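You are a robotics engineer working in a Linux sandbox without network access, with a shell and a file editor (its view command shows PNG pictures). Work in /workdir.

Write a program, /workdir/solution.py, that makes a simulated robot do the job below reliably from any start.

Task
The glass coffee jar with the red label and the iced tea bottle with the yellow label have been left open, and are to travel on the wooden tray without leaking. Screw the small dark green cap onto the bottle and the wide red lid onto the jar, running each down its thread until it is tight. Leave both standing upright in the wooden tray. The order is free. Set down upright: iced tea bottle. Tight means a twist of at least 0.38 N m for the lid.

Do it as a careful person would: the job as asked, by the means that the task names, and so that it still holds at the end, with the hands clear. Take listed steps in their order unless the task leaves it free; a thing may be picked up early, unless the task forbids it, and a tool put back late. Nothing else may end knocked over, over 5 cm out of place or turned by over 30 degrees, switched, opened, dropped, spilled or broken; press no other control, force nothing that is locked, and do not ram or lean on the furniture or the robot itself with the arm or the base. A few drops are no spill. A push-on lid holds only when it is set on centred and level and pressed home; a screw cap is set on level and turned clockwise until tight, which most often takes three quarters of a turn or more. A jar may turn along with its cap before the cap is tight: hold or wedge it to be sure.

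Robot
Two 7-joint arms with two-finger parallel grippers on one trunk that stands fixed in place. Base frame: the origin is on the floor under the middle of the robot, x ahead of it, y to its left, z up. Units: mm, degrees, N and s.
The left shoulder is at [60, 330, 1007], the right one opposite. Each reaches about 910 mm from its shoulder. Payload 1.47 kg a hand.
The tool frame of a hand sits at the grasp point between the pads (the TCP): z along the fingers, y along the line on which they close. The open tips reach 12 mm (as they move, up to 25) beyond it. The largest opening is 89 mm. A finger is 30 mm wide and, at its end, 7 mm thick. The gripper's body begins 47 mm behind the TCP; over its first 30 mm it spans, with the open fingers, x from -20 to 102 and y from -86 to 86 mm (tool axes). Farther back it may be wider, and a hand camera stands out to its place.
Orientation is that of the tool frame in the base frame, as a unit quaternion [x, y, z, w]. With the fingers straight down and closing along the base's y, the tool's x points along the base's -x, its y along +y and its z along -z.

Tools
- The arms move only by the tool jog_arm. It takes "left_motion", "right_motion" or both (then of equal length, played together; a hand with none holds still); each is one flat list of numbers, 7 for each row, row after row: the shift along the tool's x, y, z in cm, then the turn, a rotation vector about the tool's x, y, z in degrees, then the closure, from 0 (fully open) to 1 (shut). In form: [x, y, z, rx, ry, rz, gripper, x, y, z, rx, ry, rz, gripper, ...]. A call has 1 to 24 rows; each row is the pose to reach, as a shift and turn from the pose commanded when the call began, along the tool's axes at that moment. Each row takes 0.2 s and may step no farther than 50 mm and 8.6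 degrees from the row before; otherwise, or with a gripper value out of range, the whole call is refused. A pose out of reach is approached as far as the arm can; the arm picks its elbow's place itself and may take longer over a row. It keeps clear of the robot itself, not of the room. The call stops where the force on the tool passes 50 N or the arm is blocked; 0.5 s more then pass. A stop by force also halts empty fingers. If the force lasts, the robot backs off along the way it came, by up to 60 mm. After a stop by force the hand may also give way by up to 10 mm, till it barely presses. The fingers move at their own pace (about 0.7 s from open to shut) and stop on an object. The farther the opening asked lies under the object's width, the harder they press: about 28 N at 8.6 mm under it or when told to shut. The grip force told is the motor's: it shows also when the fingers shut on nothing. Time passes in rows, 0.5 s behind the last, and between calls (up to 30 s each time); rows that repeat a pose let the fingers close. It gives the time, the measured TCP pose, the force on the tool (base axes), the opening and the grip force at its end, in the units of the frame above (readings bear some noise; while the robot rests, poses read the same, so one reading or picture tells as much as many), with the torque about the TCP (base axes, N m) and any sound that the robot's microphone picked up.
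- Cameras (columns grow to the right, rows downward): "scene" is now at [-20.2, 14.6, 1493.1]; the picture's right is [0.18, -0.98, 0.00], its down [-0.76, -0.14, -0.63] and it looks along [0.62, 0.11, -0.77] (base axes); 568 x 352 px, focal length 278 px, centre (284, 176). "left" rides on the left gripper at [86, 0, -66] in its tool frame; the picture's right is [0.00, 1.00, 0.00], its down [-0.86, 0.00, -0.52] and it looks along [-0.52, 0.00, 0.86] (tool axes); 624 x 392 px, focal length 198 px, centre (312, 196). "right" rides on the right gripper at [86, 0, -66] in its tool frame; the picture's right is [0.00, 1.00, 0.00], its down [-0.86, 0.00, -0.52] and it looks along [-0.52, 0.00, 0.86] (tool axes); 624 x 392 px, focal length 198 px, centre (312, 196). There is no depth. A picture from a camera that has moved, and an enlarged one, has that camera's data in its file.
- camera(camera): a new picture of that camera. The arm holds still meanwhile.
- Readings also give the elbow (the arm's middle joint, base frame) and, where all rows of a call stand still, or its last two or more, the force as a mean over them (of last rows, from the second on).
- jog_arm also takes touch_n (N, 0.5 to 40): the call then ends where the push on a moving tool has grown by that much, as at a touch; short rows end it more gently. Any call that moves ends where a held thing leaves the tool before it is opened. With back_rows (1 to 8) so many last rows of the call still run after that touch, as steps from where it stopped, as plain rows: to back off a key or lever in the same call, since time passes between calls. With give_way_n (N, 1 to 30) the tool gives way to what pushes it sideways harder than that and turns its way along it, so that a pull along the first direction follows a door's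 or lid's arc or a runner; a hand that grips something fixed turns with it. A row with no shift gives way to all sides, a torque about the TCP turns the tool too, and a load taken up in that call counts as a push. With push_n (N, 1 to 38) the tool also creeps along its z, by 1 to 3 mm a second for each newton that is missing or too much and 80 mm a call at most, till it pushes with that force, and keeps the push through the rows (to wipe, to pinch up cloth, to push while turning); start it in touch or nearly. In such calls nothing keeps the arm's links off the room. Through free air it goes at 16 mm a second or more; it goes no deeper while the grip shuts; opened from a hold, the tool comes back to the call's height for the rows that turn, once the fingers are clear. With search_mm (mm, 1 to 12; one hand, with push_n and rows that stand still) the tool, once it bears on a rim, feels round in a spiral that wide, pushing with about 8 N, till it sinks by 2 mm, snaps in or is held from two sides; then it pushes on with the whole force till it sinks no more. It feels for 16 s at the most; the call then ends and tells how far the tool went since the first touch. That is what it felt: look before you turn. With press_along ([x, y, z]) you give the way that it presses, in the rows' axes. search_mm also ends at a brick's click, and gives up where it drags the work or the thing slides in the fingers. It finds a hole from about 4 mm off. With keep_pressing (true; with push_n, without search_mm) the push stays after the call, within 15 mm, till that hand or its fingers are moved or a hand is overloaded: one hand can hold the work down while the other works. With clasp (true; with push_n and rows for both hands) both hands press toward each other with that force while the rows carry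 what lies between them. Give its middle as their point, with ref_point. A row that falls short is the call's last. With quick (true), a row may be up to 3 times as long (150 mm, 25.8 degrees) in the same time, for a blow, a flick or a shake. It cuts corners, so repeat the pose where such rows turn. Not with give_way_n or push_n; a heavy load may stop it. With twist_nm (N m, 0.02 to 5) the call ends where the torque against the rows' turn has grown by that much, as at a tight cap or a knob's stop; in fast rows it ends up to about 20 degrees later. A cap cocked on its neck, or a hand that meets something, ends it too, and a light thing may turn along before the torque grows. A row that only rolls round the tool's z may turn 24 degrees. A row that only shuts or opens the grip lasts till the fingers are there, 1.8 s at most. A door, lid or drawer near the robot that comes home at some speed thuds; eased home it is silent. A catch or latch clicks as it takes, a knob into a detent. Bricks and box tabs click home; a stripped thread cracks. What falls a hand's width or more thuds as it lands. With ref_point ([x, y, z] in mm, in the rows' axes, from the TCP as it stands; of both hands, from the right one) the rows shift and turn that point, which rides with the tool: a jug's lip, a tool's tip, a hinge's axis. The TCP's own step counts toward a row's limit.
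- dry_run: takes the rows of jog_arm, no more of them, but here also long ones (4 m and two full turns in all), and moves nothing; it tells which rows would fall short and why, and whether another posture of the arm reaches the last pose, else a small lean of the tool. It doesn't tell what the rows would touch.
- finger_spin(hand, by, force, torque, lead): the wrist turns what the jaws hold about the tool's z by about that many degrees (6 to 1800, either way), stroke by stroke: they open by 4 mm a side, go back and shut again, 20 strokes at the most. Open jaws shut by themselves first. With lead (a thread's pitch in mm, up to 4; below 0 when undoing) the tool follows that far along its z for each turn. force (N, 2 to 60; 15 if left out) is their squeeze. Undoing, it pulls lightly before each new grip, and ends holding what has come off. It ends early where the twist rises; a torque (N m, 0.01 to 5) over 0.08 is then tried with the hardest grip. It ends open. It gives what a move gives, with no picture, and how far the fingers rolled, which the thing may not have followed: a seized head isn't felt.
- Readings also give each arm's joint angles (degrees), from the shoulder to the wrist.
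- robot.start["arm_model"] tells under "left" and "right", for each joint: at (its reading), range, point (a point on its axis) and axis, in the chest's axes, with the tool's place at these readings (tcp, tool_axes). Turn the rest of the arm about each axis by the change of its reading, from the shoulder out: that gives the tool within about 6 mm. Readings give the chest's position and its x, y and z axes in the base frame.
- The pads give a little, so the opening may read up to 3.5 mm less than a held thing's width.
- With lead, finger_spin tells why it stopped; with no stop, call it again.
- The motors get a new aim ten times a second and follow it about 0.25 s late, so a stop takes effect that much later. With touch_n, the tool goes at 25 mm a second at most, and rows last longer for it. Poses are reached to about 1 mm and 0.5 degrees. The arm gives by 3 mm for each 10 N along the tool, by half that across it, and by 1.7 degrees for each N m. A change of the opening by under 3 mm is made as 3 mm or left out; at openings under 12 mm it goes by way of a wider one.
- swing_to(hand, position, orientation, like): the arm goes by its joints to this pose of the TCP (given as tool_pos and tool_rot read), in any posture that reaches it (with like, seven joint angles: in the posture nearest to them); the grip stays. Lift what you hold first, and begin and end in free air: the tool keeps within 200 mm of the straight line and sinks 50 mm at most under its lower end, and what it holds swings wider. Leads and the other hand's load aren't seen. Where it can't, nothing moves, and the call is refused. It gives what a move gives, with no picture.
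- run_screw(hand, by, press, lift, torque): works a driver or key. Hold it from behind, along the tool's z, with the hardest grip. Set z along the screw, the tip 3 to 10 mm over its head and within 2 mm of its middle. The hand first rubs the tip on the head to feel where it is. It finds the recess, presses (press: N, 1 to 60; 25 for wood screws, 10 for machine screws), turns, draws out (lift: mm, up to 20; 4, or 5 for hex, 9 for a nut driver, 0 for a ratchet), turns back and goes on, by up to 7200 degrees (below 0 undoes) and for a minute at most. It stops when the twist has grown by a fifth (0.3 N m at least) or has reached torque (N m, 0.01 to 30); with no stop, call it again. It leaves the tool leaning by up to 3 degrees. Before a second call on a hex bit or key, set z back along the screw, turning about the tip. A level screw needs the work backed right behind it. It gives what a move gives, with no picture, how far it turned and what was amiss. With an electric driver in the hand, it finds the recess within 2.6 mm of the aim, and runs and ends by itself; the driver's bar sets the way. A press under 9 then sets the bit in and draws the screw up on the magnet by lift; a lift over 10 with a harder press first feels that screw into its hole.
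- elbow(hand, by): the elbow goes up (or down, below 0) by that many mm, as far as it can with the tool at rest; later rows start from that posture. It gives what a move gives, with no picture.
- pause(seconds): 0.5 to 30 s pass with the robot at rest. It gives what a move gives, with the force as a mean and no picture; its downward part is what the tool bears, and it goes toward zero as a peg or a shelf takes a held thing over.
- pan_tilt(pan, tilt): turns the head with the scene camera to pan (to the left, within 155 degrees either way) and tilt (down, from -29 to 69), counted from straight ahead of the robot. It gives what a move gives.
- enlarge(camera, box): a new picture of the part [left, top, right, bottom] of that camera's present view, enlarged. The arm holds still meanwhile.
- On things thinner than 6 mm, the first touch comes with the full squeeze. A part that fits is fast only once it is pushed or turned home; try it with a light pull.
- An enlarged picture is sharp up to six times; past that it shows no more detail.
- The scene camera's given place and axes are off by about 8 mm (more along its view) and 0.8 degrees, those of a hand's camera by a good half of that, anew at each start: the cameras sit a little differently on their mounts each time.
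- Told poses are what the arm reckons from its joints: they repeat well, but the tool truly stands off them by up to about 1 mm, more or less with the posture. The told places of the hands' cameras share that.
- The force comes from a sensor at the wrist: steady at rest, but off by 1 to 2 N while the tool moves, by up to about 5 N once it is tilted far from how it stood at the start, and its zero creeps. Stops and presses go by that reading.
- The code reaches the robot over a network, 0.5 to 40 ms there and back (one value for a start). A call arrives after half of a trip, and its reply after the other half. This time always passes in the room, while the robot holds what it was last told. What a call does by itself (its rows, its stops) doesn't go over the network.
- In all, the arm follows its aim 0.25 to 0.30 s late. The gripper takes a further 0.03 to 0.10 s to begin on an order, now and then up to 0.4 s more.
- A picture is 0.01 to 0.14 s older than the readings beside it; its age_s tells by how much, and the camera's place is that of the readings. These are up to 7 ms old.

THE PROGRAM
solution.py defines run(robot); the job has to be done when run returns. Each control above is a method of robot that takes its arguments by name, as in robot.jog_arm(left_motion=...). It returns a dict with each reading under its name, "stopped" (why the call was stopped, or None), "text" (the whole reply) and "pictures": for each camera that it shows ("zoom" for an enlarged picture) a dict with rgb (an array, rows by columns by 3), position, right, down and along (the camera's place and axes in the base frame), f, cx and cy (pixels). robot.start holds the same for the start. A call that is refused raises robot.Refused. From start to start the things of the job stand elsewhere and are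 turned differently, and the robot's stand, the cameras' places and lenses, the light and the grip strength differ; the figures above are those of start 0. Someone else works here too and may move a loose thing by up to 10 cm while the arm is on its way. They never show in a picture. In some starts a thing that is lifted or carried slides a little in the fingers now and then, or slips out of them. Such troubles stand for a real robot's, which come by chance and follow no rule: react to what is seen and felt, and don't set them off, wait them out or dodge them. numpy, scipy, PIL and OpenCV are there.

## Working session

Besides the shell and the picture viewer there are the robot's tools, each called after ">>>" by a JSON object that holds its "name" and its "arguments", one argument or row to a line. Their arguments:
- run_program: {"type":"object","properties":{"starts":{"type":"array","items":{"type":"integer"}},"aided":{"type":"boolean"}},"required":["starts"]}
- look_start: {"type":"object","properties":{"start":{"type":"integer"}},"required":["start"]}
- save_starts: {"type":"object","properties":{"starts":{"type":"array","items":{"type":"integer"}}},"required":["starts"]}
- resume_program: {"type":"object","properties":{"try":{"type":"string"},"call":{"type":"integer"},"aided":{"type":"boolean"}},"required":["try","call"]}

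Start 0 reads:
time: 0.0
left_tool_pos: [307.8, 89.0, 1248.2]
left_tool_rot: [0.0, 1.0, 0.0, 0.0]
left_contact_force: [0.0, 0.0, 0.0]
left_wrist_torque: [0.0, 0.0, 0.0]
left_finger_gap: 88.8
left_finger_force: 0.1
left_joint angles: [38.0, -15.0, 4.6, 84.6, 1.3, 110.3, -137.1]
left_elbow: [38.0, 342.1, 1304.0]
right_tool_pos: [291.7, -132.4, 1284.2]
right_tool_rot: [0.0, 1.0, 0.0, 0.0]
right_contact_force: [0.0, 0.0, 0.0]
right_wrist_torque: [0.0, 0.0, 0.0]
right_finger_gap: 88.8
right_finger_force: 0.1
right_joint angles: [49.7, -17.6, -6.1, 79.5, -2.1, 118.0, -137.1]
right_elbow: [39.0, -362.9, 1301.8]
chest position: [-0.2, -0.2, 1006.9]
chest axes: [[1.0, -0.0002, 0.0], [0.0002, 1.0, 0.0], [0.0, 0.0, 1.0]]
head pan, tilt: [10.1, 50.7]
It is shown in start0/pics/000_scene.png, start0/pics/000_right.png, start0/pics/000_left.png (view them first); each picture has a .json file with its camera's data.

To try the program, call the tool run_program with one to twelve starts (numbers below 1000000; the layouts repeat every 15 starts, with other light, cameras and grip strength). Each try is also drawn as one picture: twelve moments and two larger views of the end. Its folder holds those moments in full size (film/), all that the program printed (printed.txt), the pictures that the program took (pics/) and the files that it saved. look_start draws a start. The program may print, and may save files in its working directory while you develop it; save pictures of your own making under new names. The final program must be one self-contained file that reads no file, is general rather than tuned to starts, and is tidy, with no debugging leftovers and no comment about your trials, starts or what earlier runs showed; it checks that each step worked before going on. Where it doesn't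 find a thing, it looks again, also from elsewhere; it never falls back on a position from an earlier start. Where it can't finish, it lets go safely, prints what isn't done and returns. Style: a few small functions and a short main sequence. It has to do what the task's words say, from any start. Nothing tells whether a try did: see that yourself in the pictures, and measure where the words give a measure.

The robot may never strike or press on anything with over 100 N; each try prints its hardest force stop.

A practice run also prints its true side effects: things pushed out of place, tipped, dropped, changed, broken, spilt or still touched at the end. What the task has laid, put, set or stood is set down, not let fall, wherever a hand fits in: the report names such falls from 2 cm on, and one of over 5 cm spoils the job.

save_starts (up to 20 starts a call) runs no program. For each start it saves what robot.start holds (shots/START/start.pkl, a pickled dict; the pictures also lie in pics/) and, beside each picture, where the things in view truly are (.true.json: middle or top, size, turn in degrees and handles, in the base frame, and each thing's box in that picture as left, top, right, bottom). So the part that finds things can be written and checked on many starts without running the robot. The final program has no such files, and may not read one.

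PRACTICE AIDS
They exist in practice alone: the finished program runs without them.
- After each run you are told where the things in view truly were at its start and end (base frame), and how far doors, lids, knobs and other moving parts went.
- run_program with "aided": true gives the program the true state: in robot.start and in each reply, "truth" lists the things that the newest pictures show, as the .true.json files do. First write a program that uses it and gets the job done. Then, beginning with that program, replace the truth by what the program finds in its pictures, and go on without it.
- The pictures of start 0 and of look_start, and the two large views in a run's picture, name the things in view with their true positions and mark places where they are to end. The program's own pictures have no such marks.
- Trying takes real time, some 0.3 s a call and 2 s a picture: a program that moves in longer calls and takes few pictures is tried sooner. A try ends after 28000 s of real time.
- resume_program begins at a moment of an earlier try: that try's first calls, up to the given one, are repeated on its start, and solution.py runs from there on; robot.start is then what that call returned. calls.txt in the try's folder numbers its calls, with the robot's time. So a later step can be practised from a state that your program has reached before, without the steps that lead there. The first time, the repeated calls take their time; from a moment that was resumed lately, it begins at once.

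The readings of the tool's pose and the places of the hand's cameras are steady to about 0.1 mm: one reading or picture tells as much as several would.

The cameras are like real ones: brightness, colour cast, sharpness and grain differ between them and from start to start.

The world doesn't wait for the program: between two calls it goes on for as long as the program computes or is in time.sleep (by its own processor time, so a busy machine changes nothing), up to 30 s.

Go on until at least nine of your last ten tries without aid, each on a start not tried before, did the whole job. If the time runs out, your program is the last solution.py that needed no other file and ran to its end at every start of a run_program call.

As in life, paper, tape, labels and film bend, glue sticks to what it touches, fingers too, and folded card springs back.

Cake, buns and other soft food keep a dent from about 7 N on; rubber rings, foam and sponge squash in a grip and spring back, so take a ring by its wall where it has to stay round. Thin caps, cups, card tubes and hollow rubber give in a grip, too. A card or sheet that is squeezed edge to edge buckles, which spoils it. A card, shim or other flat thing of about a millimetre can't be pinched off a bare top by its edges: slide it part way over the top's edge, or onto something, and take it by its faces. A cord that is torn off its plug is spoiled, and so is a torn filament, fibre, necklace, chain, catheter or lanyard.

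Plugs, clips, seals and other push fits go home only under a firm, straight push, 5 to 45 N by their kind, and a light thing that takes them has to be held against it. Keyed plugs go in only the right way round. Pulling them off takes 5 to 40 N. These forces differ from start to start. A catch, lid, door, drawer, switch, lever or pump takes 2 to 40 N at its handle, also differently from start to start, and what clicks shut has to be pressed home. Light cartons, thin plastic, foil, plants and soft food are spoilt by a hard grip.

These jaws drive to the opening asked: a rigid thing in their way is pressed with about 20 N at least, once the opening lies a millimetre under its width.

```bash
cd /workdir; ls -laR . | head -50; cat start0/pics/*.json; nproc; python3 -c "import cv2, scipy, numpy; print(cv2.__version__, scipy.__version__, numpy.__version__)"
```

```text
.:
total 16
drwxr-xr-x  4 agent agent 4096 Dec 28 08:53 .
drwxr-xr-x 22 root  root  4096 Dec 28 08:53 ..
drwxr-xr-x  2 agent agent 4096 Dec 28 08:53 pics
drwxr-xr-x  3 agent agent 4096 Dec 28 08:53 start0

./pics:
total 8
drwxr-xr-x 2 agent agent 4096 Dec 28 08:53 .
drwxr-xr-x 4 agent agent 4096 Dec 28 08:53 ..

./start0:
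total 12
drwxr-xr-x 3 agent agent 4096 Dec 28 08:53 .
drwxr-xr-x 4 agent agent 4096 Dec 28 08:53 ..
drwxr-xr-x 2 agent agent 4096 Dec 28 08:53 pics

./start0/pics:
total 832
drwxr-xr-x 2 agent agent   4096 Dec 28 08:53 .
drwxr-xr-x 3 agent agent   4096 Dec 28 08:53 ..
-rw-r--r-- 1 agent agent    194 Jan  1  1970 000_left.json
-rw-r--r-- 1 agent agent 266171 Jan  1  1970 000_left.png
-rw-r--r-- 1 agent agent    190 Jan  1  1970 000_right.json
-rw-r--r-- 1 agent agent 297552 Jan  1  1970 000_right.png
-rw-r--r-- 1 agent agent    195 Jan  1  1970 000_scene.json
-rw-r--r-- 1 agent agent 262493 Jan  1  1970 000_scene.png
{"position": [222.3, 88.7, 1314.4], "right": [-0.0001, 1.0, -0.0002], "down": [0.8563, 0.0001, 0.5164], "along": [0.5164, -0.0001, -0.8563], "f": 198.5, "cx": 312.0, "cy": 196.0, "age_s": 0.042}{"position": [205.0, -132.3, 1350.9], "right": [0.0003, 1.0, -0.0006], "down": [0.856, 0.0, 0.5169], "along": [0.5169, -0.0007, -0.856], "f": 198.5, "cx": 312.0, "cy": 196.0, "age_s": 0.027}{"position": [-20.2, 14.6, 1493.1], "right": [0.1755, -0.9845, 0.0], "down": [-0.7615, -0.1358, -0.6337], "along": [0.6239, 0.1112, -0.7736], "f": 278.1, "cx": 284.0, "cy": 176.0, "age_s": 0.031}2
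4.12.0 1.16.1 2.3.5
```

View /workdir/start0/pics/000_scene.png

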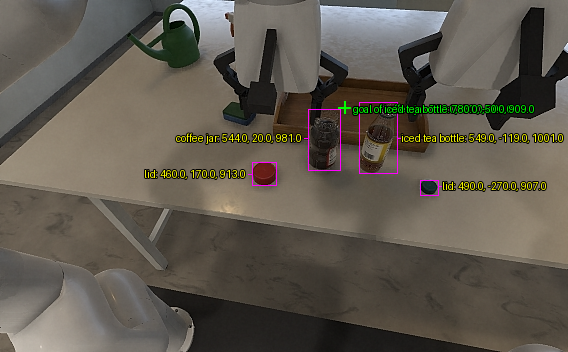

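View /workdir/start0/pics/000_right.png

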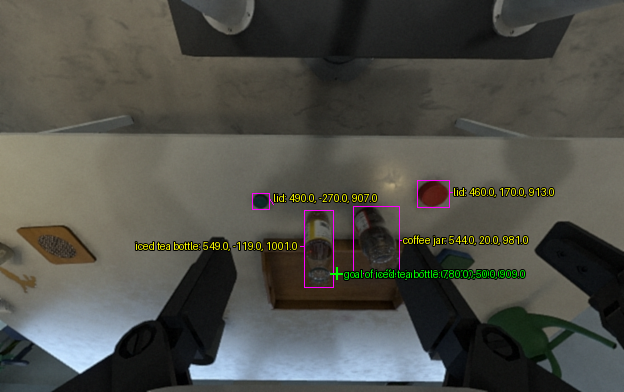

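View /workdir/start0/pics/000_left.png

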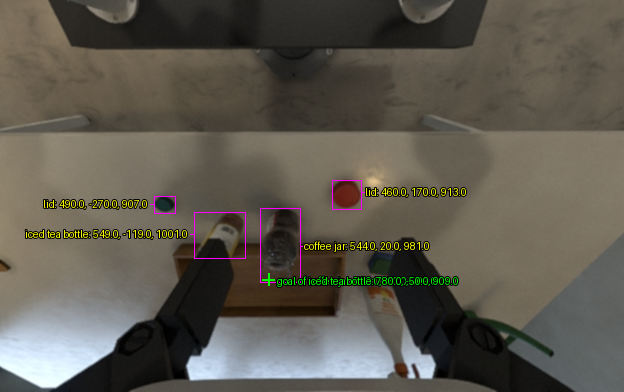

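>>> {"name": "save_starts", "arguments": {
  "starts": [0,1,2,3,4,5,6,7,8,9,10,11,12,13,14,15,16,17,18,19]
}}

```text
shots/0: start.pkl, pics/000_scene.true.json, pics/000_right.true.json, pics/000_left.true.json
shots/1: start.pkl, pics/000_scene.true.json, pics/000_right.true.json, pics/000_left.true.json
shots/2: start.pkl, pics/000_scene.true.json, pics/000_right.true.json, pics/000_left.true.json
shots/3: start.pkl, pics/000_scene.true.json, pics/000_right.true.json, pics/000_left.true.json
shots/4: start.pkl, pics/000_scene.true.json, pics/000_right.true.json, pics/000_left.true.json
shots/5: start.pkl, pics/000_scene.true.json, pics/000_right.true.json, pics/000_left.true.json
shots/6: start.pkl, pics/000_scene.true.json, pics/000_right.true.json, pics/000_left.true.json
shots/7: start.pkl, pics/000_scene.true.json, pics/000_right.true.json, pics/000_left.true.json
shots/8: start.pkl, pics/000_scene.true.json, pics/000_right.true.json, pics/000_left.true.json
shots/9: start.pkl, pics/000_scene.true.json, pics/000_right.true.json, pics/000_left.true.json
shots/10: start.pkl, pics/000_scene.true.json, pics/000_right.true.json, pics/000_left.true.json
shots/11: start.pkl, pics/000_scene.true.json, pics/000_right.true.json, pics/000_left.true.json
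shots/12: start.pkl, pics/000_scene.true.json, pics/000_right.true.json, pics/000_left.true.json
shots/13: start.pkl, pics/000_scene.true.json, pics/000_right.true.json, pics/000_left.true.json
shots/14: start.pkl, pics/000_scene.true.json, pics/000_right.true.json, pics/000_left.true.json
shots/15: start.pkl, pics/000_scene.true.json, pics/000_right.true.json, pics/000_left.true.json
shots/16: start.pkl, pics/000_scene.true.json, pics/000_right.true.json, pics/000_left.true.json
shots/17: start.pkl, pics/000_scene.true.json, pics/000_right.true.json, pics/000_left.true.json
shots/18: start.pkl, pics/000_scene.true.json, pics/000_right.true.json, pics/000_left.true.json
shots/19: start.pkl, pics/000_scene.true.json, pics/000_right.true.json, pics/000_left.true.json
```

```bash
cd /workdir; ls shots/0 shots/0/pics; cat shots/0/pics/000_scene.true.json; echo; cat shots/0/pics/000_right.true.json; echo; python3 -c "
import pickle
s=pickle.load(open('shots/0/start.pkl','rb'))
for k,v in s.items():
    if k=='pictures':
        for c,p in v.items(): print(c,{a:(b.shape if a=='rgb' else b) for a,b in p.items()})
    else: print(k,repr(v))
"
```

```text
shots/0:
pics
start.pkl

shots/0/pics:
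000_left.json
000_left.png
000_left.true.json
000_right.json
000_right.png
000_right.true.json
000_scene.json
000_scene.png
000_scene.true.json
{"time_s": 0.0, "things": [{"name": "iced tea bottle", "centre": [549.0, -119.0, 1001.0], "size": [66.0, 66.0, 203.0], "yaw": 117.0, "tilt": 0, "foot_top_z": [900.0, 1103.0], "box": [359, 102, 397, 173]}, {"name": "coffee jar", "centre": [544.0, 20.0, 981.0], "size": [80.0, 80.0, 163.0], "yaw": 59.0, "tilt": 0, "foot_top_z": [900.0, 1063.0], "box": [308, 109, 340, 170]}, {"name": "tray", "top": [780.0, -50.0, 909.0], "size": [428.0, 278.0], "yaw": -90.0}, {"name": "lid", "centre": [460.0, 170.0, 913.0], "size": [66.0, 65.0, 26.0], "yaw": -90.0, "tilt": 0, "foot_top_z": [900.0, 926.0], "box": [252, 162, 276, 185]}, {"name": "lid", "centre": [490.0, -270.0, 907.0], "size": [41.0, 41.0, 15.0], "yaw": -90.0, "tilt": 0, "foot_top_z": [900.0, 915.0], "box": [420, 180, 438, 195]}]}
{"time_s": 0.0, "things": [{"name": "iced tea bottle", "centre": [549.0, -119.0, 1001.0], "size": [66.0, 66.0, 203.0], "yaw": 117.0, "tilt": 0, "foot_top_z": [900.0, 1103.0], "box": [304, 210, 333, 287]}, {"name": "coffee jar", "centre": [544.0, 20.0, 981.0], "size": [80.0, 80.0, 163.0], "yaw": 59.0, "tilt": 0, "foot_top_z": [900.0, 1063.0], "box": [353, 206, 399, 273]}, {"name": "tray", "top": [780.0, -50.0, 909.0], "size": [428.0, 278.0], "yaw": -90.0}, {"name": "lid", "centre": [460.0, 170.0, 913.0], "size": [66.0, 65.0, 26.0], "yaw": -90.0, "tilt": 0, "foot_top_z": [900.0, 926.0], "box": [417, 180, 449, 207]}, {"name": "lid", "centre": [490.0, -270.0, 907.0], "size": [41.0, 41.0, 15.0], "yaw": -90.0, "tilt": 0, "foot_top_z": [900.0, 915.0], "box": [252, 193, 269, 209]}]}
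stopped None
text 'time: 0.0\nleft_tool_pos: [307.8, 89.0, 1248.2]\nleft_tool_rot: [0.0, 1.0, 0.0, 0.0]\nleft_contact_force: [0.0, 0.0, 0.0]\nleft_wrist_torque: [0.0, 0.0, 0.0]\nleft_finger_gap: 88.8\nleft_finger_force: 0.1\nleft_joint angles: [38.0, -15.0, 4.6, 84.6, 1.3, 110.3, -137.1]\nleft_elbow: [38.0, 342.1, 1304.0]\nright_tool_pos: [291.7, -132.4, 1284.2]\nright_tool_rot: [0.0, 1.0, 0.0, 0.0]\nright_contact_force: [0.0, 0.0, 0.0]\nright_wrist_torque: [0.0, 0.0, 0.0]\nright_finger_gap: 88.8\nright_finger_force: 0.1\nright_joint angles: [49.7, -17.6, -6.1, 79.5, -2.1, 118.0, -137.1]\nright_elbow: [39.0, -362.9, 1301.8]\nchest position: [-0.2, -0.2, 1006.9]\nchest axes: [[1.0, -0.0002, 0.0], [0.0002, 1.0, 0.0], [0.0, 0.0, 1.0]]\nhead pan, tilt: [10.1, 50.7]'
time 0.0
left_tool_pos [307.8, 89.0, 1248.2]
left_tool_rot [0.0, 1.0, 0.0, 0.0]
left_contact_force [0.0, 0.0, 0.0]
left_wrist_torque [0.0, 0.0, 0.0]
left_finger_gap 88.8
left_finger_force 0.1
left_joint angles [38.0, -15.0, 4.6, 84.6, 1.3, 110.3, -137.1]
left_elbow [38.0, 342.1, 1304.0]
right_tool_pos [291.7, -132.4, 1284.2]
right_tool_rot [0.0, 1.0, 0.0, 0.0]
right_contact_force [0.0, 0.0, 0.0]
right_wrist_torque [0.0, 0.0, 0.0]
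right_finger_gap 88.8
right_finger_force 0.1
right_joint angles [49.7, -17.6, -6.1, 79.5, -2.1, 118.0, -137.1]
right_elbow [39.0, -362.9, 1301.8]
chest position [-0.2, -0.2, 1006.9]
chest axes [[1.0, -0.0002, 0.0], [0.0002, 1.0, 0.0], [0.0, 0.0, 1.0]]
head pan, tilt [10.1, 50.7]
scene {'position': array([ -20.2,   14.6, 1493.1]), 'right': array([ 0.1755, -0.9845,  0.    ]), 'down': array([-0.7615, -0.1358, -0.6337]), 'along': array([ 0.6239,  0.1112, -0.7736]), 'f': 278.1, 'cx': 284.0, 'cy': 176.0, 'age_s': 0.031, 'rgb': (352, 568, 3)}
right {'position': array([ 205. , -132.3, 1350.9]), 'right': array([ 3.e-04,  1.e+00, -6.e-04]), 'down': array([0.856 , 0.    , 0.5169]), 'along': array([ 5.169e-01, -7.000e-04, -8.560e-01]), 'f': 198.5, 'cx': 312.0, 'cy': 196.0, 'age_s': 0.027, 'rgb': (392, 624, 3)}
left {'position': array([ 222.3,   88.7, 1314.4]), 'right': array([-1.e-04,  1.e+00, -2.e-04]), 'down': array([8.563e-01, 1.000e-04, 5.164e-01]), 'along': array([ 5.164e-01, -1.000e-04, -8.563e-01]), 'f': 198.5, 'cx': 312.0, 'cy': 196.0, 'age_s': 0.042, 'rgb': (392, 624, 3)}
arm_model {'left': {'at': [37.96, -14.96, 4.62, 84.6, 1.27, 110.33, -137.13], 'range': [[-175.0, 175.0], [-116.0, 118.0], [-175.0, 175.0], [-3.0, 181.0], [-175.0, 175.0], [-95.0, 178.0], [-175.0, 175.0]], 'point': [[60.0, 330.0, 0.0], [60.0, 330.0, 0.0], [0.4, 376.5, 283.1], [37.6, 342.1, 296.6], [252.2, 140.6, 488.1], [252.2, 140.6, 488.1], [307.9, 88.9, 391.1]], 'axis': [[0.0, 0.0, -1.0], [0.6151, 0.7885, 0.0], [0.2035, -0.1588, -0.9661], [0.6745, 0.738, 0.0208], [-0.6874, 0.638, -0.3471], [0.6803, 0.733, 0.0], [0.0002, -0.0002, 1.0]], 'slides': [False, False, False, False, False, False, False], 'tcp': [307.8, 89.0, 241.3], 'tool_axes': [[-1.0, 0.0, 0.0002], [0.0, 1.0, 0.0002], [-0.0002, 0.0002, -1.0]]},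 'right': {'at': [49.69, -17.6, -6.05, 79.52, -2.11, 117.96, -137.06], 'range': [[-175.0, 175.0], [-116.0, 118.0], [-175.0, 175.0], [-3.0, 181.0], [-175.0, 175.0], [-95.0, 178.0], [-175.0, 175.0]], 'point': [[60.0, -330.0, 0.0], [60.0, -330.0, 0.0], [2.7, -397.6, 279.3], [39.1, -363.2, 295.1], [235.8, -183.9, 524.1], [235.8, -183.9, 524.1], [291.5, -132.2, 427.1]], 'axis': [[0.0, 0.0, 1.0], [-0.7625, 0.6469, 0.0], [-0.1956, -0.2306, 0.9532], [-0.6933, 0.72, 0.0319], [0.6465, 0.6017, 0.469], [-0.6811, 0.7322, -0.0006], [0.0006, -0.0003, -1.0]], 'slides': [False, False, False, False, False, False, False], 'tcp': [291.6, -132.2, 277.3], 'tool_axes': [[-1.0, 0.0002, -0.0006], [0.0002, 1.0, -0.0003], [0.0006, -0.0003, -1.0]]}}
```

```bash
cd /workdir; cat > /workdir/ls_truth.py <<'E'
import json,pickle,glob
for s in range(20):
    th={}
    for c in ['scene','left','right']:
        for t in json.load(open(f'shots/{s}/pics/000_{c}.true.json'))['things']:
            key=t['name']+('' if t['name']!='lid' else str(t['size'][0]>52))
            th.setdefault(key,t)
    st=pickle.load(open(f'shots/{s}/start.pkl','rb'))
    print(s,st['left_tool_pos'],st['right_tool_pos'],st['head pan, tilt'],st['chest position'], st['left_tool_rot'],st['right_tool_rot'],st['pictures']['scene']['f'],st['pictures']['left']['f'],st['pictures']['right']['f'])
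    for k,t in sorted(th.items()):
        print('    ',k,t.get('centre',t.get('top')),t['size'],t['yaw'],t.get('foot_top_z'))
E
python3 ls_truth.py
python3 -c "
from PIL import Image
for c in ['scene','left','right']:
    ims=[Image.open(f'shots/{s}/pics/000_{c}.png') for s in range(15)]
    w,h=ims[0].size
    M=Image.new('RGB',(w*3,h*5))
    for i,im in enumerate(ims): M.paste(im,((i%3)*w,(i//3)*h))
    M.save(f'm_{c}.png')
"
```

```text
0 [307.8, 89.0, 1248.2] [291.7, -132.4, 1284.2] [10.1, 50.7] [-0.2, -0.2, 1006.9] [0.0, 1.0, 0.0, 0.0] [0.0, 1.0, 0.0, 0.0] 278.1 198.5 198.5
     coffee jar [544.0, 20.0, 981.0] [80.0, 80.0, 163.0] 59.0 [900.0, 1063.0]
     iced tea bottle [549.0, -119.0, 1001.0] [66.0, 66.0, 203.0] 117.0 [900.0, 1103.0]
     lidFalse [490.0, -270.0, 907.0] [41.0, 41.0, 15.0] -90.0 [900.0, 915.0]
     lidTrue [460.0, 170.0, 913.0] [66.0, 65.0, 26.0] -90.0 [900.0, 926.0]
     tray [780.0, -50.0, 909.0] [428.0, 278.0] -90.0 None
1 [301.7, 107.6, 1305.2] [344.6, -186.3, 1214.1] [-2.6, 37.6] [0.0, -0.1, 1007.0] [0.0, 1.0, 0.0, 0.0] [0.0, 1.0, 0.0, 0.0] 291.5 198.5 198.5
     coffee jar [502.0, 78.0, 981.0] [80.0, 80.0, 163.0] -115.0 [900.0, 1063.0]
     iced tea bottle [520.0, -113.0, 1001.0] [66.0, 66.0, 203.0] -158.0 [900.0, 1103.0]
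     lidFalse [440.0, -220.0, 907.0] [41.0, 41.0, 15.0] -90.0 [900.0, 915.0]
     tray [827.0, -73.0, 909.0] [428.0, 278.0] 6.0 None
2 [353.5, 167.4, 1214.0] [302.7, -104.1, 1265.5] [-1.0, 46.5] [-0.1, -0.1, 1007.0] [0.001, 1.0, 0.001, 0.0] [0.0, 1.0, 0.0, 0.0] 228.0 198.5 198.5
     coffee jar [393.0, 90.0, 981.0] [80.0, 80.0, 163.0] 41.0 [900.0, 1063.0]
     iced tea bottle [407.0, -137.0, 1001.0] [66.0, 66.0, 203.0] -142.0 [900.0, 1103.0]
     lidFalse [440.0, -220.0, 907.0] [41.0, 41.0, 15.0] -90.0 [900.0, 915.0]
     lidTrue [408.0, 220.0, 913.0] [66.0, 65.0, 26.0] -90.0 [900.0, 926.0]
     tray [754.0, -10.0, 909.0] [428.0, 278.0] 112.0 None
3 [249.4, 200.5, 1326.3] [315.7, -55.5, 1238.6] [-8.6, 40.6] [-0.0, -0.1, 1007.0] [0.001, 1.0, -0.001, 0.0] [0.001, 1.0, 0.001, 0.0] 239.3 198.5 198.5
     coffee jar [572.0, 181.0, 981.0] [80.0, 80.0, 163.0] 102.0 [900.0, 1063.0]
     iced tea bottle [431.0, -19.0, 1001.0] [66.0, 66.0, 203.0] 23.0 [900.0, 1103.0]
     lidFalse [390.0, -170.0, 907.0] [41.0, 41.0, 15.0] -90.0 [900.0, 915.0]
     tray [787.0, 50.0, 909.0] [428.0, 278.0] -90.0 None
4 [335.4, 201.2, 1277.6] [385.2, -70.8, 1213.9] [11.4, 40.0] [0.1, -0.0, 1006.9] [0.001, 1.0, -0.001, 0.001] [0.0, 1.0, 0.0, 0.0] 230.0 198.5 198.5
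     coffee jar [549.0, 164.0, 981.0] [80.0, 80.0, 163.0] -111.0 [900.0, 1063.0]
     iced tea bottle [463.0, -23.0, 1001.0] [66.0, 66.0, 203.0] -148.0 [900.0, 1103.0]
     lidFalse [490.0, -220.0, 907.0] [41.0, 41.0, 15.0] -90.0 [900.0, 915.0]
     lidTrue [452.0, 220.0, 913.0] [66.0, 65.0, 26.0] -90.0 [900.0, 926.0]
     tray [806.0, 38.0, 909.0] [428.0, 278.0] -93.0 None
5 [366.6, 137.7, 1213.8] [300.3, -111.1, 1262.2] [-21.6, 37.9] [-0.0, -0.1, 1006.9] [0.0, 1.0, 0.0, 0.0] [0.0, 1.0, 0.001, 0.001] 248.1 198.5 198.5
     coffee jar [529.0, 20.0, 981.0] [80.0, 80.0, 163.0] -174.0 [900.0, 1063.0]
     iced tea bottle [557.0, -110.0, 1001.0] [66.0, 66.0, 203.0] -147.0 [900.0, 1103.0]
     lidFalse [440.0, -270.0, 907.0] [41.0, 41.0, 15.0] -90.0 [900.0, 915.0]
     lidTrue [543.0, 170.0, 913.0] [66.0, 65.0, 26.0] -90.0 [900.0, 926.0]Traceback (most recent call last):
  File "/workdir/ls_truth.py", line 11, in <module>
    print('    ',k,t.get('centre',t.get('top')),t['size'],t['yaw'],t.get('foot_top_z'))
                                                ~^^^^^^^^
KeyError: 'size'
```

View /workdir/m_scene.png

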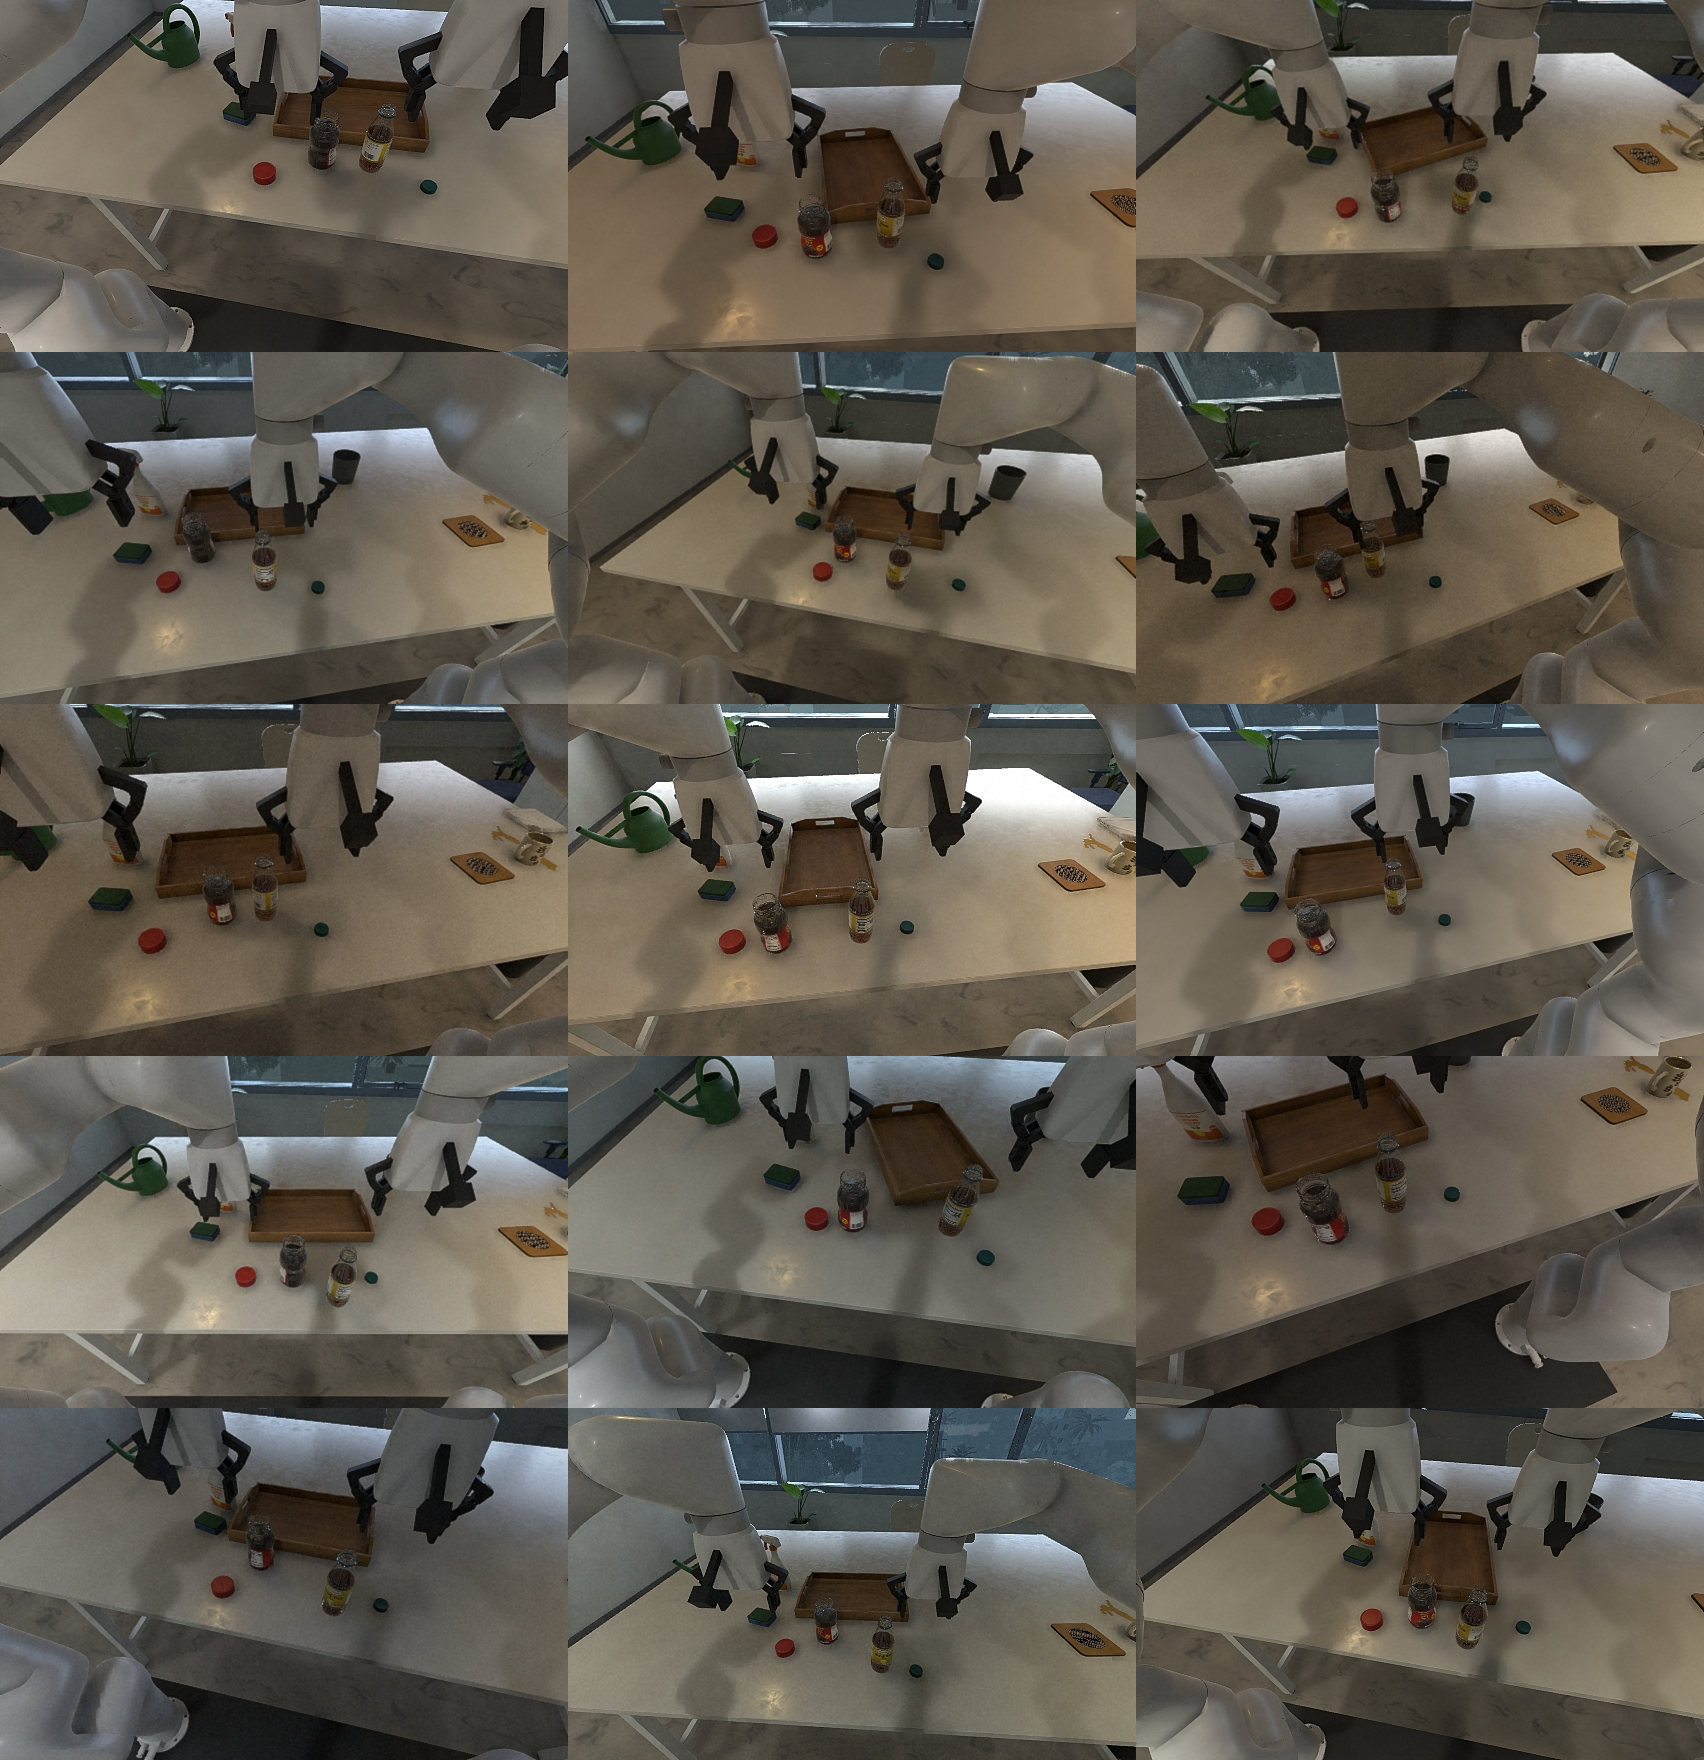

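```bash
cd /workdir; cat > /workdir/ls_truth.py <<'E'
import json,pickle,glob
for s in range(20):
    th={}
    for c in ['scene','left','right']:
        for t in json.load(open(f'shots/{s}/pics/000_{c}.true.json'))['things']:
            key=t['name']+('' if t['name']!='lid' else str(t['size'][0]>52))
            th.setdefault(key,t)
    st=pickle.load(open(f'shots/{s}/start.pkl','rb'))
    print(s,st['left_tool_pos'],st['right_tool_pos'],st['pictures']['scene']['position'], st['pictures']['scene']['f'], st['left_joint angles'], st['right_joint angles'])
    print('    ',' | '.join(f"{k[:7]} {t.get('centre',t.get('top'))} {t.get('yaw') if k=='tray' else ''}" for k,t in sorted(th.items())))
E
python3 ls_truth.py; cat shots/1/pics/000_scene.true.json; echo; cat shots/5/pics/000_scene.true.json
```

```text
0 [307.8, 89.0, 1248.2] [291.7, -132.4, 1284.2] [ -20.2   14.6 1493.1] 278.1 [38.0, -15.0, 4.6, 84.6, 1.3, 110.3, -137.1] [49.7, -17.6, -6.1, 79.5, -2.1, 118.0, -137.1]
     coffee  [544.0, 20.0, 981.0]  | iced te [549.0, -119.0, 1001.0]  | lidFals [490.0, -270.0, 907.0]  | lidTrue [460.0, 170.0, 913.0]  | tray [780.0, -50.0, 909.0] -90.0
1 [301.7, 107.6, 1305.2] [344.6, -186.3, 1214.1] [  -7.3   -4.4 1513.5] 291.5 [40.3, -9.6, 1.9, 67.5, 0.4, 122.0, -137.7] [70.8, -28.1, -27.4, 97.7, -13.1, 107.2, -137.7]
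     coffee  [502.0, 78.0, 981.0]  | iced te [520.0, -113.0, 1001.0]  | lidFals [440.0, -220.0, 907.0]  | tray [827.0, -73.0, 909.0] 6.0
2 [353.5, 167.4, 1214.0] [302.7, -104.1, 1265.5] [ -14.7   -1.5 1499.3] 228.0 [90.9, -30.2, -38.1, 94.8, -19.2, 108.9, -129.7] [38.3, -15.4, 3.3, 81.6, 1.0, 113.7, -138.1]
     coffee  [393.0, 90.0, 981.0]  | iced te [407.0, -137.0, 1001.0]  | lidFals [440.0, -220.0, 907.0]  | lidTrue [408.0, 220.0, 913.0]  | tray [754.0, -10.0, 909.0] 112.0
3 [249.4, 200.5, 1326.3] [315.7, -55.5, 1238.6] [ -10.5  -13.8 1508.6] 239.3 [49.8, -23.1, -7.8, 73.8, -3.8, 129.0, -139.8] [39.3, -10.6, 6.2, 82.4, 1.3, 108.2, -134.1]
     coffee  [572.0, 181.0, 981.0]  | iced te [431.0, -19.0, 1001.0]  | lidFals [390.0, -170.0, 907.0]  | tray [787.0, 50.0, 909.0] -90.0
4 [335.4, 201.2, 1277.6] [385.2, -70.8, 1213.9] [ -10.8   18.4 1509.6] 230.0 [55.0, -20.3, -19.0, 81.9, -7.3, 117.2, -146.4] [33.9, -5.2, 4.2, 81.3, 0.4, 103.8, -141.8]
     coffee  [549.0, 164.0, 981.0]  | iced te [463.0, -23.0, 1001.0]  | lidFals [490.0, -220.0, 907.0]  | lidTrue [452.0, 220.0, 913.0]  | tray [806.0, 38.0, 909.0] -93.0
5 [366.6, 137.7, 1213.8] [300.3, -111.1, 1262.2] [ -14.   -34.9 1513. ] 248.1 [63.8, -17.4, -23.6, 91.5, -7.1, 104.4, -140.6] [42.9, -17.0, -0.3, 83.7, -0.1, 113.1, -137.5]
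     coffee  [529.0, 20.0, 981.0]  | iced te [557.0, -110.0, 1001.0]  | lidFals [440.0, -270.0, 907.0]  | lidTrue [543.0, 170.0, 913.0]  | sponge [650.0, 310.0, 916.0]  | tray [817.0, -90.0, 909.0] -91.0
6 [282.2, 152.2, 1320.6] [292.3, -131.0, 1286.1] [ -11.5  -17.7 1508. ] 277.4 [48.2, -14.7, -6.2, 68.7, -2.0, 126.0, -139.0] [43.5, -16.9, -2.0, 78.7, -0.7, 118.3, -138.6]
     coffee  [541.0, 41.0, 981.0]  | iced te [528.0, -80.0, 1001.0]  | lidFals [440.0, -220.0, 907.0]  | tray [798.0, 0.0, 909.0] -90.0
7 [364.2, 144.1, 1234.8] [292.8, -130.2, 1290.6] [ -10.3  -11.  1508.2] 263.6 [67.8, -16.7, -26.8, 86.5, -7.9, 108.4, -140.5] [43.5, -16.1, -1.9, 77.0, -0.6, 119.1, -138.6]
     coffee  [431.0, 145.0, 981.0]  | iced te [433.0, -85.0, 1001.0]  | lidFals [440.0, -220.0, 907.0]  | lidTrue [440.0, 266.0, 913.0]  | tray [793.0, -4.0, 909.0] 180.0
8 [277.5, 159.9, 1316.2] [308.1, -89.9, 1287.7] [ -12.9  -20.9 1506.7] 241.2 [44.5, -17.1, -4.0, 71.8, -1.4, 125.2, -140.2] [43.8, -9.4, 0.3, 71.3, 0.0, 118.1, -135.8]
     coffee  [440.0, 151.0, 981.0]  | iced te [528.0, -81.0, 1001.0]  | lidFals [440.0, -220.0, 907.0]  | lidTrue [440.0, 261.0, 913.0]  | tray [760.0, 41.0, 909.0] -90.0
9 [373.4, 117.8, 1214.2] [330.6, -209.2, 1262.4] [-1.0400e+01  1.3000e+00  1.5068e+03] 229.0 [50.1, -12.9, -12.8, 88.8, -2.9, 103.7, -143.0] [69.9, -26.5, -26.5, 87.3, -12.8, 116.1, -140.0]
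     coffee  [443.0, -20.0, 981.0]  | iced te [370.0, -149.0, 1001.0]  | lidFals [440.0, -270.0, 907.0]  | lidTrue [440.0, 128.0, 913.0]  | sponge [650.0, 310.0, 916.0]  | tray [760.0, -92.0, 909.0] -90.0
10 [374.1, 116.0, 1214.1] [320.7, -225.3, 1249.2] [ -21.1   11.4 1491.5] 278.7 [44.4, -12.4, -8.2, 88.6, -1.8, 103.6, -144.0] [73.4, -32.5, -27.2, 92.8, -15.7, 115.9, -136.8]
     coffee  [463.0, 72.0, 981.0]  | iced te [479.0, -190.0, 1001.0]  | lidFals [390.0, -270.0, 907.0]  | lidTrue [452.0, 170.0, 913.0]  | sponge [600.0, 310.0, 916.0]  | tray [806.0, -114.0, 909.0] 18.0
11 [296.8, 120.2, 1298.4] [296.4, -121.9, 1273.2] [ -30.5  -25.4 1484.5] 291.3 [37.8, -13.1, 2.7, 72.5, 0.8, 120.5, -139.3] [45.8, -17.3, -3.0, 81.7, -1.0, 115.5, -137.5]
     coffee  [384.0, 34.0, 981.0]  | iced te [414.0, -124.0, 1001.0]  | lidFals [390.0, -270.0, 907.0]  | lidTrue [454.0, 170.0, 913.0]  | tray [736.0, -43.0, 909.0] -83.0
12 [323.6, 220.2, 1270.3] [309.2, -84.7, 1264.7] [ -21.3   17.7 1492.6] 264.9 [72.8, -28.4, -27.3, 86.2, -14.5, 118.5, -138.9] [39.1, -12.2, 4.2, 78.8, 1.0, 113.3, -136.4]
     coffee  [525.0, 193.0, 981.0]  | iced te [408.0, -42.0, 1001.0]  | lidFals [440.0, -170.0, 907.0]  | lidTrue [397.0, 270.0, 913.0]  | tray [743.0, 92.0, 909.0] -92.0
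13 [322.9, 221.7, 1256.5] [369.9, -128.5, 1213.8] [  -4.9    5.7 1519.6] 220.9 [56.0, -27.1, -19.1, 90.8, -9.6, 114.8, -145.2] [53.7, -14.9, -16.0, 90.4, -4.2, 103.9, -142.8]
     coffee  [571.0, 132.0, 981.0]  | iced te [459.0, -60.0, 1001.0]  | lidFals [440.0, -170.0, 907.0]  | lidTrue [503.0, 270.0, 913.0]  | tray [823.0, 50.0, 909.0] -90.0
14 [299.4, 113.9, 1288.6] [372.3, -119.6, 1244.0] [ -15.8   15.9 1499.9] 245.5 [40.4, -13.6, 1.2, 75.1, 0.3, 118.5, -138.3] [45.0, -9.8, -9.1, 80.4, -1.7, 109.2, -144.6]
     coffee  [420.0, 77.0, 981.0]  | iced te [372.0, -60.0, 1001.0]  | lidFals [440.0, -220.0, 907.0]  | lidTrue [382.0, 220.0, 913.0]  | tray [734.0, 25.0, 909.0] 3.0
15 [291.7, 132.5, 1270.2] [301.2, -110.1, 1263.9] [ -16.1   -7.4 1497.6] 271.8 [45.2, -19.5, -3.1, 84.1, -1.1, 115.3, -138.2] [41.0, -16.5, 1.0, 82.9, 0.3, 113.5, -137.8]
     coffee  [544.0, 20.0, 981.0]  | iced te [549.0, -119.0, 1001.0]  | lidFals [490.0, -270.0, 907.0]  | lidTrue [460.0, 170.0, 913.0]  | tray [780.0, -50.0, 909.0] -90.0
16 [365.1, 141.6, 1213.8] [355.8, -163.3, 1213.7] [  -9.8  -18.4 1511.7] 292.2 [53.8, -17.1, -16.5, 92.2, -4.9, 104.2, -143.2] [69.3, -23.3, -27.1, 95.0, -10.7, 105.7, -138.7]
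     coffee  [502.0, 78.0, 981.0]  | iced te [520.0, -113.0, 1001.0]  | lidFals [440.0, -220.0, 907.0]  | lidTrue [539.0, 220.0, 913.0]  | tray [827.0, -73.0, 909.0] 6.0
17 [356.4, 161.7, 1254.6] [303.0, -104.4, 1295.2] [ -16.2    8.  1497.7] 228.3 [73.1, -18.6, -30.3, 83.3, -10.0, 112.6, -139.8] [39.6, -10.8, 2.5, 71.0, 0.5, 119.8, -137.7]
     coffee  [393.0, 90.0, 981.0]  | iced te [407.0, -137.0, 1001.0]  | lidFals [440.0, -220.0, 907.0]  | lidTrue [408.0, 220.0, 913.0]  | tray [754.0, -10.0, 909.0] 112.0
18 [329.1, 212.2, 1245.5] [308.2, -89.6, 1261.1] [  -8.8   15.5 1512.8] 210.7 [66.5, -28.7, -24.5, 92.6, -12.5, 113.3, -140.4] [38.8, -13.4, 4.0, 80.7, 1.1, 112.6, -136.8]
     coffee  [572.0, 181.0, 981.0]  | iced te [431.0, -19.0, 1001.0]  | lidFals [390.0, -170.0, 907.0]  | lidTrue [467.0, 270.0, 913.0]  | tray [787.0, 50.0, 909.0] -90.0
19 [258.0, 189.0, 1333.8] [367.4, -135.2, 1242.9] [ -11.    -5.8 1505.9] 248.2 [56.8, -19.8, -11.7, 69.0, -5.1, 130.2, -137.7] [54.7, -12.9, -17.4, 83.0, -4.0, 109.2, -143.6]
     coffee  [549.0, 164.0, 981.0]  | iced te [463.0, -23.0, 1001.0]  | lidFals [490.0, -220.0, 907.0]  | tray [806.0, 38.0, 909.0] -93.0
{"time_s": 0.0, "things": [{"name": "iced tea bottle", "centre": [520.0, -113.0, 1001.0], "size": [66.0, 66.0, 203.0], "yaw": -158.0, "tilt": 0, "foot_top_z": [900.0, 1103.0], "box": [308, 176, 337, 249]}, {"name": "coffee jar", "centre": [502.0, 78.0, 981.0], "size": [80.0, 80.0, 163.0], "yaw": -115.0, "tilt": 0, "foot_top_z": [900.0, 1063.0], "box": [229, 194, 264, 259]}, {"name": "tray", "top": [827.0, -73.0, 909.0], "size": [428.0, 278.0], "yaw": 6.0}, {"name": "lid", "centre": [440.0, -220.0, 907.0], "size": [41.0, 41.0, 15.0], "yaw": -90.0, "tilt": 0, "foot_top_z": [900.0, 915.0], "box": [359, 253, 376, 270]}]}
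{"time_s": 0.0, "things": [{"name": "iced tea bottle", "centre": [557.0, -110.0, 1001.0], "size": [66.0, 66.0, 203.0], "yaw": -147.0, "tilt": 0, "foot_top_z": [900.0, 1103.0], "box": [226, 168, 250, 227]}, {"name": "coffee jar", "centre": [529.0, 20.0, 981.0], "size": [80.0, 80.0, 163.0], "yaw": -174.0, "tilt": 0, "foot_top_z": [900.0, 1063.0], "box": [177, 192, 214, 248]}, {"name": "tray", "top": [817.0, -90.0, 909.0], "size": [428.0, 278.0], "yaw": -91.0}, {"name": "lid", "centre": [543.0, 170.0, 913.0], "size": [66.0, 65.0, 26.0], "yaw": -90.0, "tilt": 0, "foot_top_z": [900.0, 926.0], "box": [134, 235, 160, 259]}, {"name": "lid", "centre": [440.0, -270.0, 907.0], "size": [41.0, 41.0, 15.0], "yaw": -90.0, "tilt": 0, "foot_top_z": [900.0, 915.0], "box": [293, 224, 306, 236]}, {"name": "sponge", "centre": [650.0, 310.0, 916.0], "corners": [[691.0, 345.0, 903.0], [633.0, 361.0, 903.0], [610.0, 274.0, 929.0], [667.0, 259.0, 903.0]], "top_z": 932.0, "box": [75, 221, 120, 246]}]}
```

>>> {"name": "look_start", "arguments": {
  "start": 1
}}

```text
time: 0.0
left_tool_pos: [301.7, 107.6, 1305.2]
left_tool_rot: [0.0, 1.0, 0.0, 0.0]
left_contact_force: [0.0, 0.0, 0.0]
left_wrist_torque: [0.0, 0.0, 0.0]
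left_finger_gap: 88.9
left_finger_force: 0.1
left_joint angles: [40.3, -9.6, 1.9, 67.5, 0.4, 122.0, -137.7]
left_elbow: [61.0, 326.9, 1304.9]
right_tool_pos: [344.6, -186.3, 1214.1]
right_tool_rot: [0.0, 1.0, 0.0, 0.0]
right_contact_force: [0.0, 0.0, 0.0]
right_wrist_torque: [0.0, 0.0, 0.0]
right_finger_gap: 88.9
right_finger_force: 0.1
right_joint angles: [70.8, -28.1, -27.4, 97.7, -13.1, 107.2, -137.7]
right_elbow: [50.9, -429.0, 1287.0]
chest position: [0.0, -0.1, 1007.0]
chest axes: [[1.0, -0.0002, 0.0], [0.0002, 1.0, 0.0], [0.0, 0.0, 1.0]]
head pan, tilt: [-2.6, 37.6]
pictures: runs/002_start1/pics/000_scene.png, runs/002_start1/pics/000_right.png, runs/002_start1/pics/000_left.png
```

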